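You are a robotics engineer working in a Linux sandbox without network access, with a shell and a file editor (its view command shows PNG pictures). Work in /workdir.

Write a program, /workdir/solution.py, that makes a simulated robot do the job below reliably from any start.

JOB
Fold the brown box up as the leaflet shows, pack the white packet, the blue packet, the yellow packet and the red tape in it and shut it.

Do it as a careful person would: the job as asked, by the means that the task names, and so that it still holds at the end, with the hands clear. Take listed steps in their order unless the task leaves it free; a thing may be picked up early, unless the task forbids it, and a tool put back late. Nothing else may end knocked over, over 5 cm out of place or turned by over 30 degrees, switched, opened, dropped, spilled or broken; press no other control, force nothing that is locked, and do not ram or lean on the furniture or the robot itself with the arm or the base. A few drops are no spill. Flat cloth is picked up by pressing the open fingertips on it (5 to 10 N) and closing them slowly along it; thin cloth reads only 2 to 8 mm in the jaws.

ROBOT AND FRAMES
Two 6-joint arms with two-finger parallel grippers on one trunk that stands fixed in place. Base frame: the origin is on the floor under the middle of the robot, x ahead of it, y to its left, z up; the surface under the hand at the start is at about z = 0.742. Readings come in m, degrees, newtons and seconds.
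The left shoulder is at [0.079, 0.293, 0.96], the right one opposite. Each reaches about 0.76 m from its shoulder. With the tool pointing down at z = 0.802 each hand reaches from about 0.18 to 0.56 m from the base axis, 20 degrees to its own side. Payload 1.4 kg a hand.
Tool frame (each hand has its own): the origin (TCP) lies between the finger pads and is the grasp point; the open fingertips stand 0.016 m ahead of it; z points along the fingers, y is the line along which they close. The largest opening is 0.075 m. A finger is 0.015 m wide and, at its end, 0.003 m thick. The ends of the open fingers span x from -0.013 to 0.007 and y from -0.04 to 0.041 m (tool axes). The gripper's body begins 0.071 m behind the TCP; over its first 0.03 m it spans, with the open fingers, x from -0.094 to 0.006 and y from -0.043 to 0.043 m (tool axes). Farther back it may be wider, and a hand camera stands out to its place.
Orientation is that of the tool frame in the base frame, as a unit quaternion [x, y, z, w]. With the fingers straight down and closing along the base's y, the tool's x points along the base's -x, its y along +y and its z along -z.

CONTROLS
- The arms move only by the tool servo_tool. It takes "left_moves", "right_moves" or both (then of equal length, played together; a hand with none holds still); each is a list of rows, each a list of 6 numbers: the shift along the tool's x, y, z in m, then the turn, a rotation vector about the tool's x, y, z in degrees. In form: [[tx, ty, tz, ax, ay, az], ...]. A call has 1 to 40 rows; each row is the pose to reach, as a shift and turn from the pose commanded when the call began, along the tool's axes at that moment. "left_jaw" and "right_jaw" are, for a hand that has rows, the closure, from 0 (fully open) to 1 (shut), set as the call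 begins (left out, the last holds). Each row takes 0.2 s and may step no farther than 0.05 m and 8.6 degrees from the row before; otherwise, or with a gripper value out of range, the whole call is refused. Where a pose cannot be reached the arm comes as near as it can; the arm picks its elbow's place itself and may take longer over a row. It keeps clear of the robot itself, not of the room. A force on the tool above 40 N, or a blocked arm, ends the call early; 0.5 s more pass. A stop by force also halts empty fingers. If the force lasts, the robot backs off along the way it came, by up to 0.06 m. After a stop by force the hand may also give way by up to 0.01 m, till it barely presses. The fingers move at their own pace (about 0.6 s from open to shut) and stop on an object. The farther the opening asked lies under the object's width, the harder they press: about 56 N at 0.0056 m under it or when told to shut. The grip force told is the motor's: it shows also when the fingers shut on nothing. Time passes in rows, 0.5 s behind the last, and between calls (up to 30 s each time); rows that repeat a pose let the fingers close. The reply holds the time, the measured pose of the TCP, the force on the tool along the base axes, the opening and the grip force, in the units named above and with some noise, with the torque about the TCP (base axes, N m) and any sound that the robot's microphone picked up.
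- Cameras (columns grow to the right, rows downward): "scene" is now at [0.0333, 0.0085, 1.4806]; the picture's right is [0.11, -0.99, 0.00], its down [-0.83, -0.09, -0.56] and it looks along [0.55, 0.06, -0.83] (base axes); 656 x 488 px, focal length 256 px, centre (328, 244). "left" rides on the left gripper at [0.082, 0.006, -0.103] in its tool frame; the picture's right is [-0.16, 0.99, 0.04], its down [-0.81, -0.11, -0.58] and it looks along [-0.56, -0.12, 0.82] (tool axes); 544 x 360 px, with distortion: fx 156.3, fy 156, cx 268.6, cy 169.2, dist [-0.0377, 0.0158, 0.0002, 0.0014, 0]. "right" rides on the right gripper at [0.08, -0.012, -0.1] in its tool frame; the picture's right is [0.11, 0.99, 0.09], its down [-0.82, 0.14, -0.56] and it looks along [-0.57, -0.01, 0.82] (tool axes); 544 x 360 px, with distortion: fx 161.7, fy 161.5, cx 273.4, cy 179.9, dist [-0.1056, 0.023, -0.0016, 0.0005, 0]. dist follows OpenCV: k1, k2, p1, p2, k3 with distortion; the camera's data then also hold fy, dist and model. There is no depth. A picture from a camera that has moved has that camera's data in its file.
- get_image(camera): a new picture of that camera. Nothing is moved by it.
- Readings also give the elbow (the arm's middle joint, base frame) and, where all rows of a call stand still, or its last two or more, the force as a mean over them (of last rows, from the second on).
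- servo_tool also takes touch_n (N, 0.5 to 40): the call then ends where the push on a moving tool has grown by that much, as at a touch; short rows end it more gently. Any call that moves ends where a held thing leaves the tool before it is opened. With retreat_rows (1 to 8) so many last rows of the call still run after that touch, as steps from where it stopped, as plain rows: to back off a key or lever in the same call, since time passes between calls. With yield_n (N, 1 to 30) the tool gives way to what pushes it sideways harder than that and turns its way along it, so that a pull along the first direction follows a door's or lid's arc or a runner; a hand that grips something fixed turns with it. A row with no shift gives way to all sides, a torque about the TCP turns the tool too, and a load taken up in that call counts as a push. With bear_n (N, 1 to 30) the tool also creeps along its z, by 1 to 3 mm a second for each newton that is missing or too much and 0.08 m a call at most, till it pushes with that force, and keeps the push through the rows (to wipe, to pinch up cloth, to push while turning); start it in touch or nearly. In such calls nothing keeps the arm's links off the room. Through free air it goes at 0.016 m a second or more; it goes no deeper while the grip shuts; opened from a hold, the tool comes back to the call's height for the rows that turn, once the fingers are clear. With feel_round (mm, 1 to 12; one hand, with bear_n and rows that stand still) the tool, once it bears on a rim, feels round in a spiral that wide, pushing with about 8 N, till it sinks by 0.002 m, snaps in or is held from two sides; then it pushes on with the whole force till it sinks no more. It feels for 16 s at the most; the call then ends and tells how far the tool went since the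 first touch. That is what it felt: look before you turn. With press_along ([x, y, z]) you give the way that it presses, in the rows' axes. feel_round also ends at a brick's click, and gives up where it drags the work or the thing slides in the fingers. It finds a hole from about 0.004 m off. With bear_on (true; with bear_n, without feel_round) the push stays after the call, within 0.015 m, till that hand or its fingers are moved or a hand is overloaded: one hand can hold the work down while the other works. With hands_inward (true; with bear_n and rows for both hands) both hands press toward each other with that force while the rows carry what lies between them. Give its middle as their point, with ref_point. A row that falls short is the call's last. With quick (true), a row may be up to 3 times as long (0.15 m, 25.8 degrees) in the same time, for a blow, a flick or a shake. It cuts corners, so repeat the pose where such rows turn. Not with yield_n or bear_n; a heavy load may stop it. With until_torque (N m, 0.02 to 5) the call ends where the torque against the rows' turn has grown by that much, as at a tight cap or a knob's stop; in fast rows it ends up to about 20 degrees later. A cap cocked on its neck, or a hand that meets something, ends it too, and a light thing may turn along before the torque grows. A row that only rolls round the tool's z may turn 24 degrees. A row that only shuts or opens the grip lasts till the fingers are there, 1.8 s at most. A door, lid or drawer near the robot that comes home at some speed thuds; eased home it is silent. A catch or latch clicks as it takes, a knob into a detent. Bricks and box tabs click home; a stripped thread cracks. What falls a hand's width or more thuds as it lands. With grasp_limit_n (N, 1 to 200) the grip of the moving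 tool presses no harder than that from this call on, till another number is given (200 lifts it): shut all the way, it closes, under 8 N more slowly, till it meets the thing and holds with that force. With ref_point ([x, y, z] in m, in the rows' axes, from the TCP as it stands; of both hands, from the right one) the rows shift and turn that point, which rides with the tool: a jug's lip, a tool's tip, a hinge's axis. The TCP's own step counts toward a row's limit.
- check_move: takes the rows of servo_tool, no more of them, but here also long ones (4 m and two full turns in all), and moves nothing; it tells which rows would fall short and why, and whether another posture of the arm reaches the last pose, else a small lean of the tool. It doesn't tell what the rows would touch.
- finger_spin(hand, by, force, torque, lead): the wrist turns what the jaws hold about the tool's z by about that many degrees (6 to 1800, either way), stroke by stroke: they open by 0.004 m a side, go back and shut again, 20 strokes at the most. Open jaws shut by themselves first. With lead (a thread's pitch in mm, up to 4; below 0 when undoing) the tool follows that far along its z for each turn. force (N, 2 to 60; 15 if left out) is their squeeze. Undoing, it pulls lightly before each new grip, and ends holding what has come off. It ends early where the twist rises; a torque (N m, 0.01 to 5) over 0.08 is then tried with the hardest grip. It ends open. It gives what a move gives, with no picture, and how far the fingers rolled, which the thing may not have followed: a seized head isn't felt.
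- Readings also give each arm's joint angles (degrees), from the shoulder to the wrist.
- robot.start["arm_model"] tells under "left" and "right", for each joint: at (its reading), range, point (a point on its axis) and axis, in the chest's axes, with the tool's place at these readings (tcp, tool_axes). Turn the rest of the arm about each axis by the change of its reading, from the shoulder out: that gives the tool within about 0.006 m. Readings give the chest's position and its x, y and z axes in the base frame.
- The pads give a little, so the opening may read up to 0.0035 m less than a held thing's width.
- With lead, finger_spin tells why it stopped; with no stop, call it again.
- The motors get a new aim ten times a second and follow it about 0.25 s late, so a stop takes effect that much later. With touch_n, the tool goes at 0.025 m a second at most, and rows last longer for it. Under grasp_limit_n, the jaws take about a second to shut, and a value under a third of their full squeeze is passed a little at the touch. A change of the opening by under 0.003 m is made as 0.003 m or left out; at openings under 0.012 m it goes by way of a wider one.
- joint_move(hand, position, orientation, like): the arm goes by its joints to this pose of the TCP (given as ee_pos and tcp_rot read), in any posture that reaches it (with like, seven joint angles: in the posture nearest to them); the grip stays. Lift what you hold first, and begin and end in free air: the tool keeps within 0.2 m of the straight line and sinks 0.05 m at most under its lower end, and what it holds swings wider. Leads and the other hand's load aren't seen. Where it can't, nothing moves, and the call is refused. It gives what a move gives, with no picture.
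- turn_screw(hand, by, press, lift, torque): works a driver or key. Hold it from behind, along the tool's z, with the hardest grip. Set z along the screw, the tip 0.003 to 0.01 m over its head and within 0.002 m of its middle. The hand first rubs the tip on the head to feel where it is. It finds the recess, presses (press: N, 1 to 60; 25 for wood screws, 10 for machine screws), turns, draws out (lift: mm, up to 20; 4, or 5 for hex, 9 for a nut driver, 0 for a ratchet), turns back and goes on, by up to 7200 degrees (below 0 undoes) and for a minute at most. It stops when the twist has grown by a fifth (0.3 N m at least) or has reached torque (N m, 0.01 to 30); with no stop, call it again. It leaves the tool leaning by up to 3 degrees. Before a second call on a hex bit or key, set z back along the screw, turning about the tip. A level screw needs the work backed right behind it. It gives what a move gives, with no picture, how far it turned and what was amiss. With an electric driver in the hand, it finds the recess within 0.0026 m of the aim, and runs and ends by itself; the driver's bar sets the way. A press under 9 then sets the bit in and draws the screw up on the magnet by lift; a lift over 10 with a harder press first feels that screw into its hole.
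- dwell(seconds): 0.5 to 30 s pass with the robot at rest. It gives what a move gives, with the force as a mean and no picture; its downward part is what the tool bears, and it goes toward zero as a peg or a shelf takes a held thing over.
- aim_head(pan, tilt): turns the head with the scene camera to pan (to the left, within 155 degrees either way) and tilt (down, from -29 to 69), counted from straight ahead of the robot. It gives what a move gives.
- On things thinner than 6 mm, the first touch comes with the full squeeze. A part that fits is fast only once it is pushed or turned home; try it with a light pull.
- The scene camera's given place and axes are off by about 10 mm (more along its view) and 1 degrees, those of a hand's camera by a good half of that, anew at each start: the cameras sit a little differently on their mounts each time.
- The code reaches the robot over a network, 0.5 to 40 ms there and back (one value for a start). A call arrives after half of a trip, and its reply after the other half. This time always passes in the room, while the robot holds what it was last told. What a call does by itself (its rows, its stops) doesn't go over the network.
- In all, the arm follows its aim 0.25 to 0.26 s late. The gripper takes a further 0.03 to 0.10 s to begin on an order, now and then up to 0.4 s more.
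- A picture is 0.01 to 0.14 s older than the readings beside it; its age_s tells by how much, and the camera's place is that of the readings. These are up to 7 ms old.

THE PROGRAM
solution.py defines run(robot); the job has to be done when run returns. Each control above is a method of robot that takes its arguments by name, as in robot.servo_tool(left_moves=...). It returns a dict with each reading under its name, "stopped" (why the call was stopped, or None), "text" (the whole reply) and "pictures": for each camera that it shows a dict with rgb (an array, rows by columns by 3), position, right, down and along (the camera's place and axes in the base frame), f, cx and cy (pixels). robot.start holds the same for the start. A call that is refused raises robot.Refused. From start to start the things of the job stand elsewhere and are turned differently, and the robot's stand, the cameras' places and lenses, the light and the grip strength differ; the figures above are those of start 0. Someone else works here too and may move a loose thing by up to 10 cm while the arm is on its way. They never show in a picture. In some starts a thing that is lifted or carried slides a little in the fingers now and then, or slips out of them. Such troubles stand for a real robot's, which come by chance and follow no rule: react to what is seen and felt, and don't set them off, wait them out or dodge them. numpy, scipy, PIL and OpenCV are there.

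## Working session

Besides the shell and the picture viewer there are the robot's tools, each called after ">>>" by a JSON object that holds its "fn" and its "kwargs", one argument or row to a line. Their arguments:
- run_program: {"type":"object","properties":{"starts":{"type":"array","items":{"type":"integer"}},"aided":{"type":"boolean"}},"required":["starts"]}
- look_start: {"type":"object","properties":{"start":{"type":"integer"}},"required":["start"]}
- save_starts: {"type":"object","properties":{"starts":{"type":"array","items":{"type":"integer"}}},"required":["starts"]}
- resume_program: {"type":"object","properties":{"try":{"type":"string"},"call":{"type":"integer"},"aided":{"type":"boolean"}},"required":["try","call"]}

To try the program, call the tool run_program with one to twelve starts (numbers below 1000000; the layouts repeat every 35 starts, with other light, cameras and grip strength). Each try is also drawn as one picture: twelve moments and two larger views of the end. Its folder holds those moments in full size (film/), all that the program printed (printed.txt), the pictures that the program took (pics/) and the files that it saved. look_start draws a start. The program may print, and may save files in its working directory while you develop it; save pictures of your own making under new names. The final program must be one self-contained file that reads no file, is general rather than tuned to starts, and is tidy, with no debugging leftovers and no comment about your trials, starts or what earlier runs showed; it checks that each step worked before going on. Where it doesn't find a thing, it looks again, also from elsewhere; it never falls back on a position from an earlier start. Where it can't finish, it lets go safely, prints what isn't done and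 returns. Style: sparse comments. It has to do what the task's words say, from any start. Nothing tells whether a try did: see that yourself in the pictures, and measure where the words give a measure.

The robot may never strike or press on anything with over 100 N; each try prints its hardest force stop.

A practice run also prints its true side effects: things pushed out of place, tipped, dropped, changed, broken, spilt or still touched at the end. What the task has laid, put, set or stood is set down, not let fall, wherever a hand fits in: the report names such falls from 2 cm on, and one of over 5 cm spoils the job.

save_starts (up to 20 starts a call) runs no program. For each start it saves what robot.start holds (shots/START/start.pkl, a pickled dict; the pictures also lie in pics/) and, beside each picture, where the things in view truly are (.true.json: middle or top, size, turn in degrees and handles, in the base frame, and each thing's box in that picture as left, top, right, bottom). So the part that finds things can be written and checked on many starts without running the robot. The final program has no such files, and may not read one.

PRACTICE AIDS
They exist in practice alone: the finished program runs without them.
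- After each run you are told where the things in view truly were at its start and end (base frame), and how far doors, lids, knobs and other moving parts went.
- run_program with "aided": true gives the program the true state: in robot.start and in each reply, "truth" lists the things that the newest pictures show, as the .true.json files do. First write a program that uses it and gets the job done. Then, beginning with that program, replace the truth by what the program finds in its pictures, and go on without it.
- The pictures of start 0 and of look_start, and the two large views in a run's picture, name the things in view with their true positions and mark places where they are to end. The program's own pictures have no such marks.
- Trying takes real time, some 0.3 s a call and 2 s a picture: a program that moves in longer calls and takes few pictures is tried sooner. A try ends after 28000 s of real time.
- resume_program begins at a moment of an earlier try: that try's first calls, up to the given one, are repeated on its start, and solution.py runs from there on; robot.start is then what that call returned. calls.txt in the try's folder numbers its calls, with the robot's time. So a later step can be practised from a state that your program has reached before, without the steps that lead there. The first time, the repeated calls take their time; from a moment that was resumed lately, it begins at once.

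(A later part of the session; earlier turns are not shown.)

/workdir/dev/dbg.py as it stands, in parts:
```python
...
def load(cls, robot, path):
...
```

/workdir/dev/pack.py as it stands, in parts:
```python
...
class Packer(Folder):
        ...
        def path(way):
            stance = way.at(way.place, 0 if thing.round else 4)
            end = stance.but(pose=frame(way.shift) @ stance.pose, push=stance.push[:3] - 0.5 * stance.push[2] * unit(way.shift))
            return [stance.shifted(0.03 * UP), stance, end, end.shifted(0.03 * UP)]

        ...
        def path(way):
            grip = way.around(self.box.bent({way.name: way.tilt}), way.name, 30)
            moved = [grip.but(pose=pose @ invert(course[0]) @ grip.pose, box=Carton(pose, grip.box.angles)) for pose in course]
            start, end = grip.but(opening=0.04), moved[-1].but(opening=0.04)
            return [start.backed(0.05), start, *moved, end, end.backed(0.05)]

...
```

View /workdir/view/a.png

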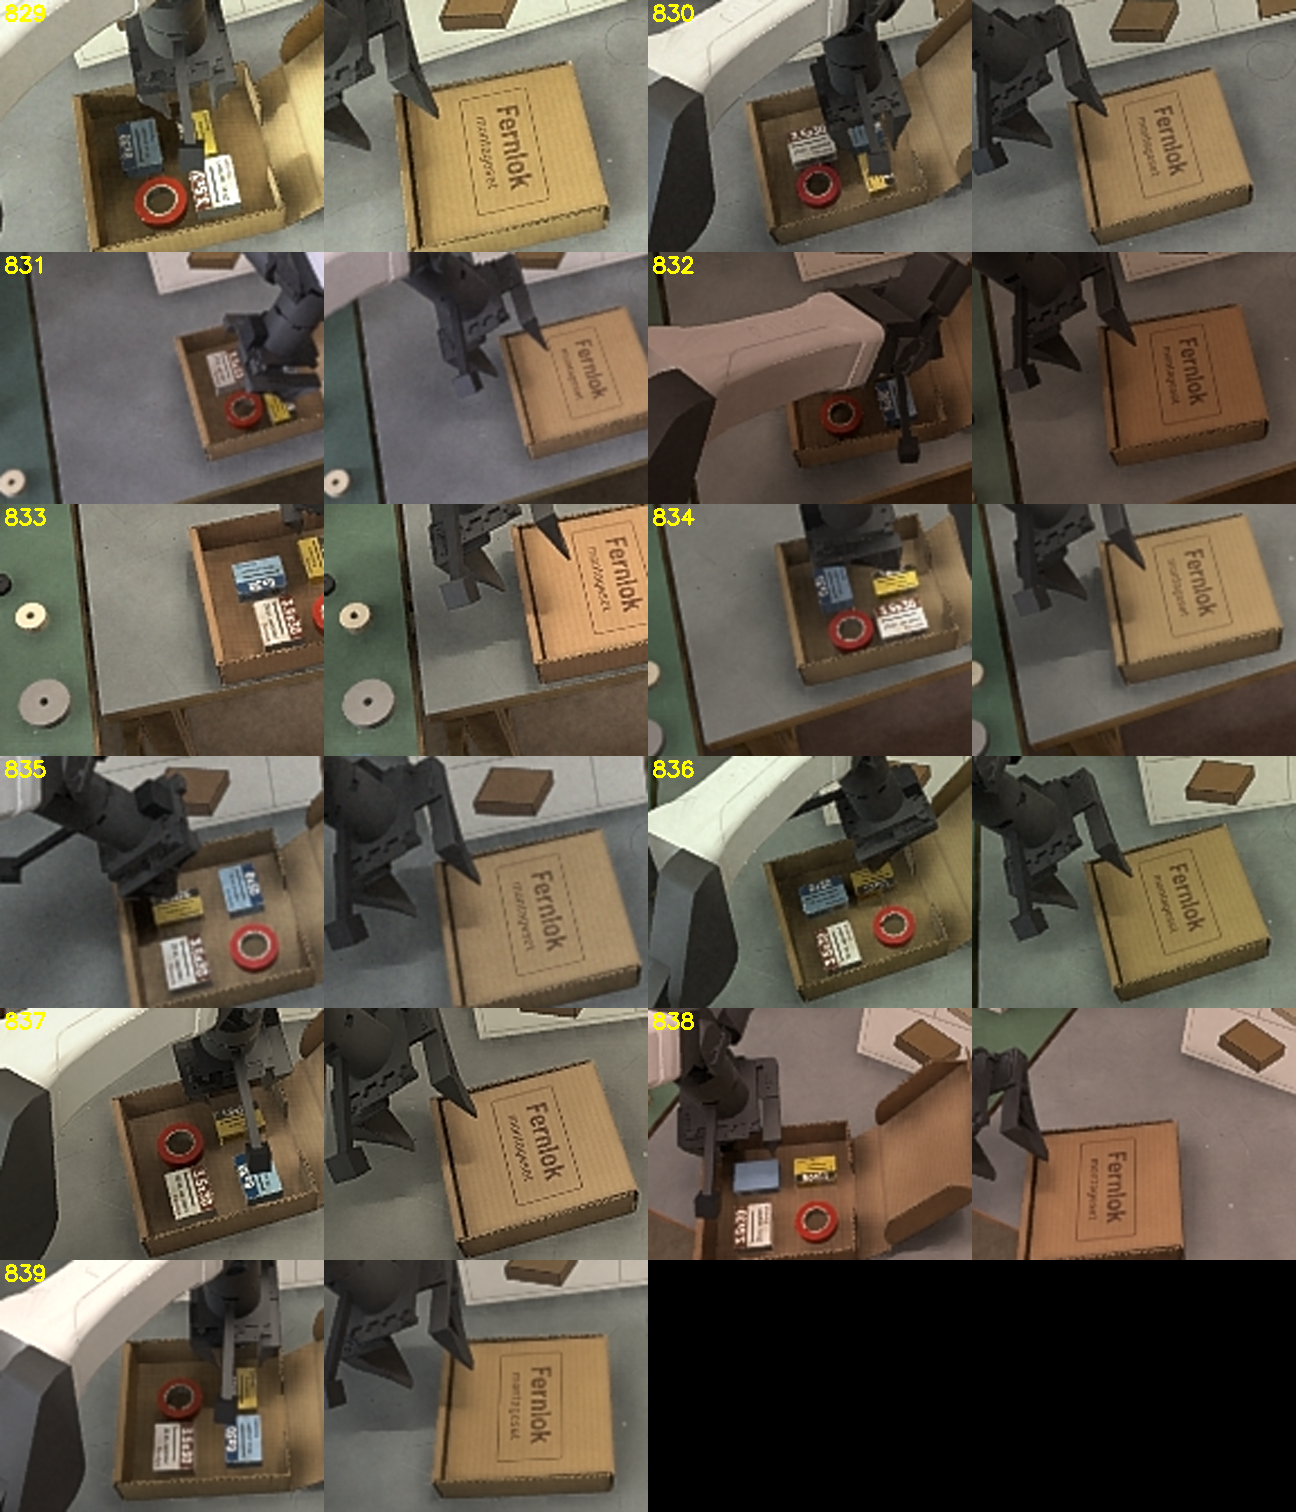

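```bash
cd /workdir/dev; cat > t23.py <<'E'
import glob,os,json,cv2,numpy as np
def pics(d): return sorted(glob.glob(f'/workdir/runs/{d}/pics/*scene.png'),key=lambda f:int(os.path.basename(f).split('_')[0]))
def crop(f,at,tag):
    p=json.load(open(f[:-3]+'json')); q=np.array(at)-p['position']; u,v=(int(p[c]+p['f']*(q@p[a])/(q@p['along'])) for c,a in(('cx','right'),('cy','down')))
    t=cv2.resize(cv2.imread(f)[v-60:v+60,u-65:u+65],None,fx=2,fy=2,interpolation=cv2.INTER_CUBIC); cv2.putText(t,tag,(4,18),0,.55,(0,255,255),2); return t
rows=[np.hstack([crop(pics(d)[k],[.43,-.05,.77],d[-3:]) for d in ('141_start807','141_start816','142_start823','143_start831','143_start832')]) for k in (-5,)]
fs=pics('143_start838')[-20:-5]
rows+=[np.hstack([crop(f,[.6,0.0,.77],os.path.basename(f)[:3]) for f in fs[k:k+5]]) for k in (0,5,10)]
cv2.imwrite('/workdir/view/a.png',np.vstack(rows))
E
rm -f ../view/a.png; python3 t23.py; sed -n '700,703p' ../runs/143_start838/calls.txt | cut -c1-250; cat ../runs/14[123]_start*/calls.txt | sed -E 's/[-0-9.]+//g' | sort | uniq -c | sort -rn | head -14 | cut -c1-220
```

```text
700 1555.7 s servo_tool
701 1556.6 s servo_tool
702 1558.9 s servo_tool
703 1560.0 s servo_tool
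  22167   s servo_tool
   5102   s get_image
    452   s joint_move
    364   s dwell
     35   s aim_head
```

View /workdir/view/a.png

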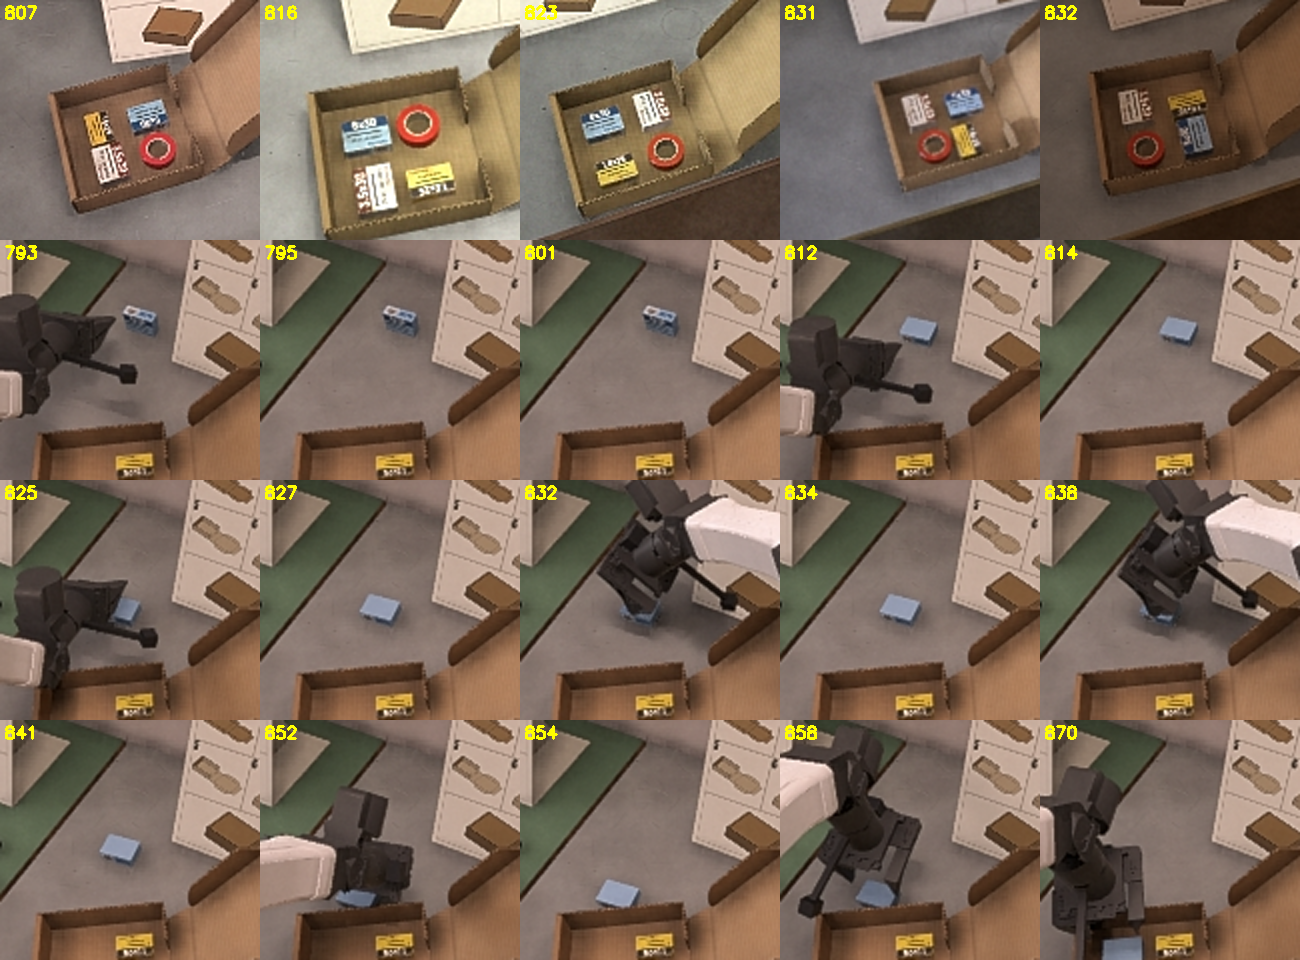

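```bash
cd /workdir; cmp solution.py runs/143_start839/solution.py && echo "same as last run"; grep -nE "^(import|from) " solution.py; echo "-- io/debug:"; grep -nE "\bopen\(|pickle|imwrite|imread|np\.(load|save)|truth|print\(|sleep|TODO" solution.py; echo "-- comments:"; grep -nE "#" solution.py | grep -v -- "-----" | sed -E 's/^([0-9]+):.*#/\1 #/' | cut -c1-140; echo "-- trial words:"; grep -niE "\b(trial|layout|earlier run|start [0-9])" solution.py
```

```text
same as last run
1:import heapq
2:from contextlib import suppress
3:from copy import copy
4:from functools import lru_cache, partial
5:from itertools import islice, product
6:from types import SimpleNamespace
8:import cv2
9:import numpy as np
10:from scipy import ndimage
11:from scipy.optimize import least_squares
12:from scipy.spatial import ConvexHull, KDTree
13:from scipy.spatial.distance import cdist
14:from scipy.spatial.transform import Rotation
-- io/debug:
2437:            print(f"Not done: {', '.join(stages)} ({trouble}).")
-- comments:
100 # degrees per N m
102 # degrees of lag
585 # the tabs
824 # The colours of each thing's body and printed band against the table's: red over green, green over blue, brightness.
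1332 # mm of the floor that the wings and the flap leave free
1561 # glare may have spoilt an earlier picture
1574 # The inner fingertip's way (mm out from the front crease and up), the hand's tilt, the inner wall's bend, and newtons in and down.
1577 # the share of its bend that a crease keeps
1608 # The outer pad has to meet the card's edge, not the table's, and does so badly if the hand leans away from its camera.
1626 # A flat panel is lifted by friction alone, and its edge creeps off the pad unless that is done quickly.
2032 # where both arms get at the box best
2242 # the creases that a mishap may have changed
-- trial words:
```

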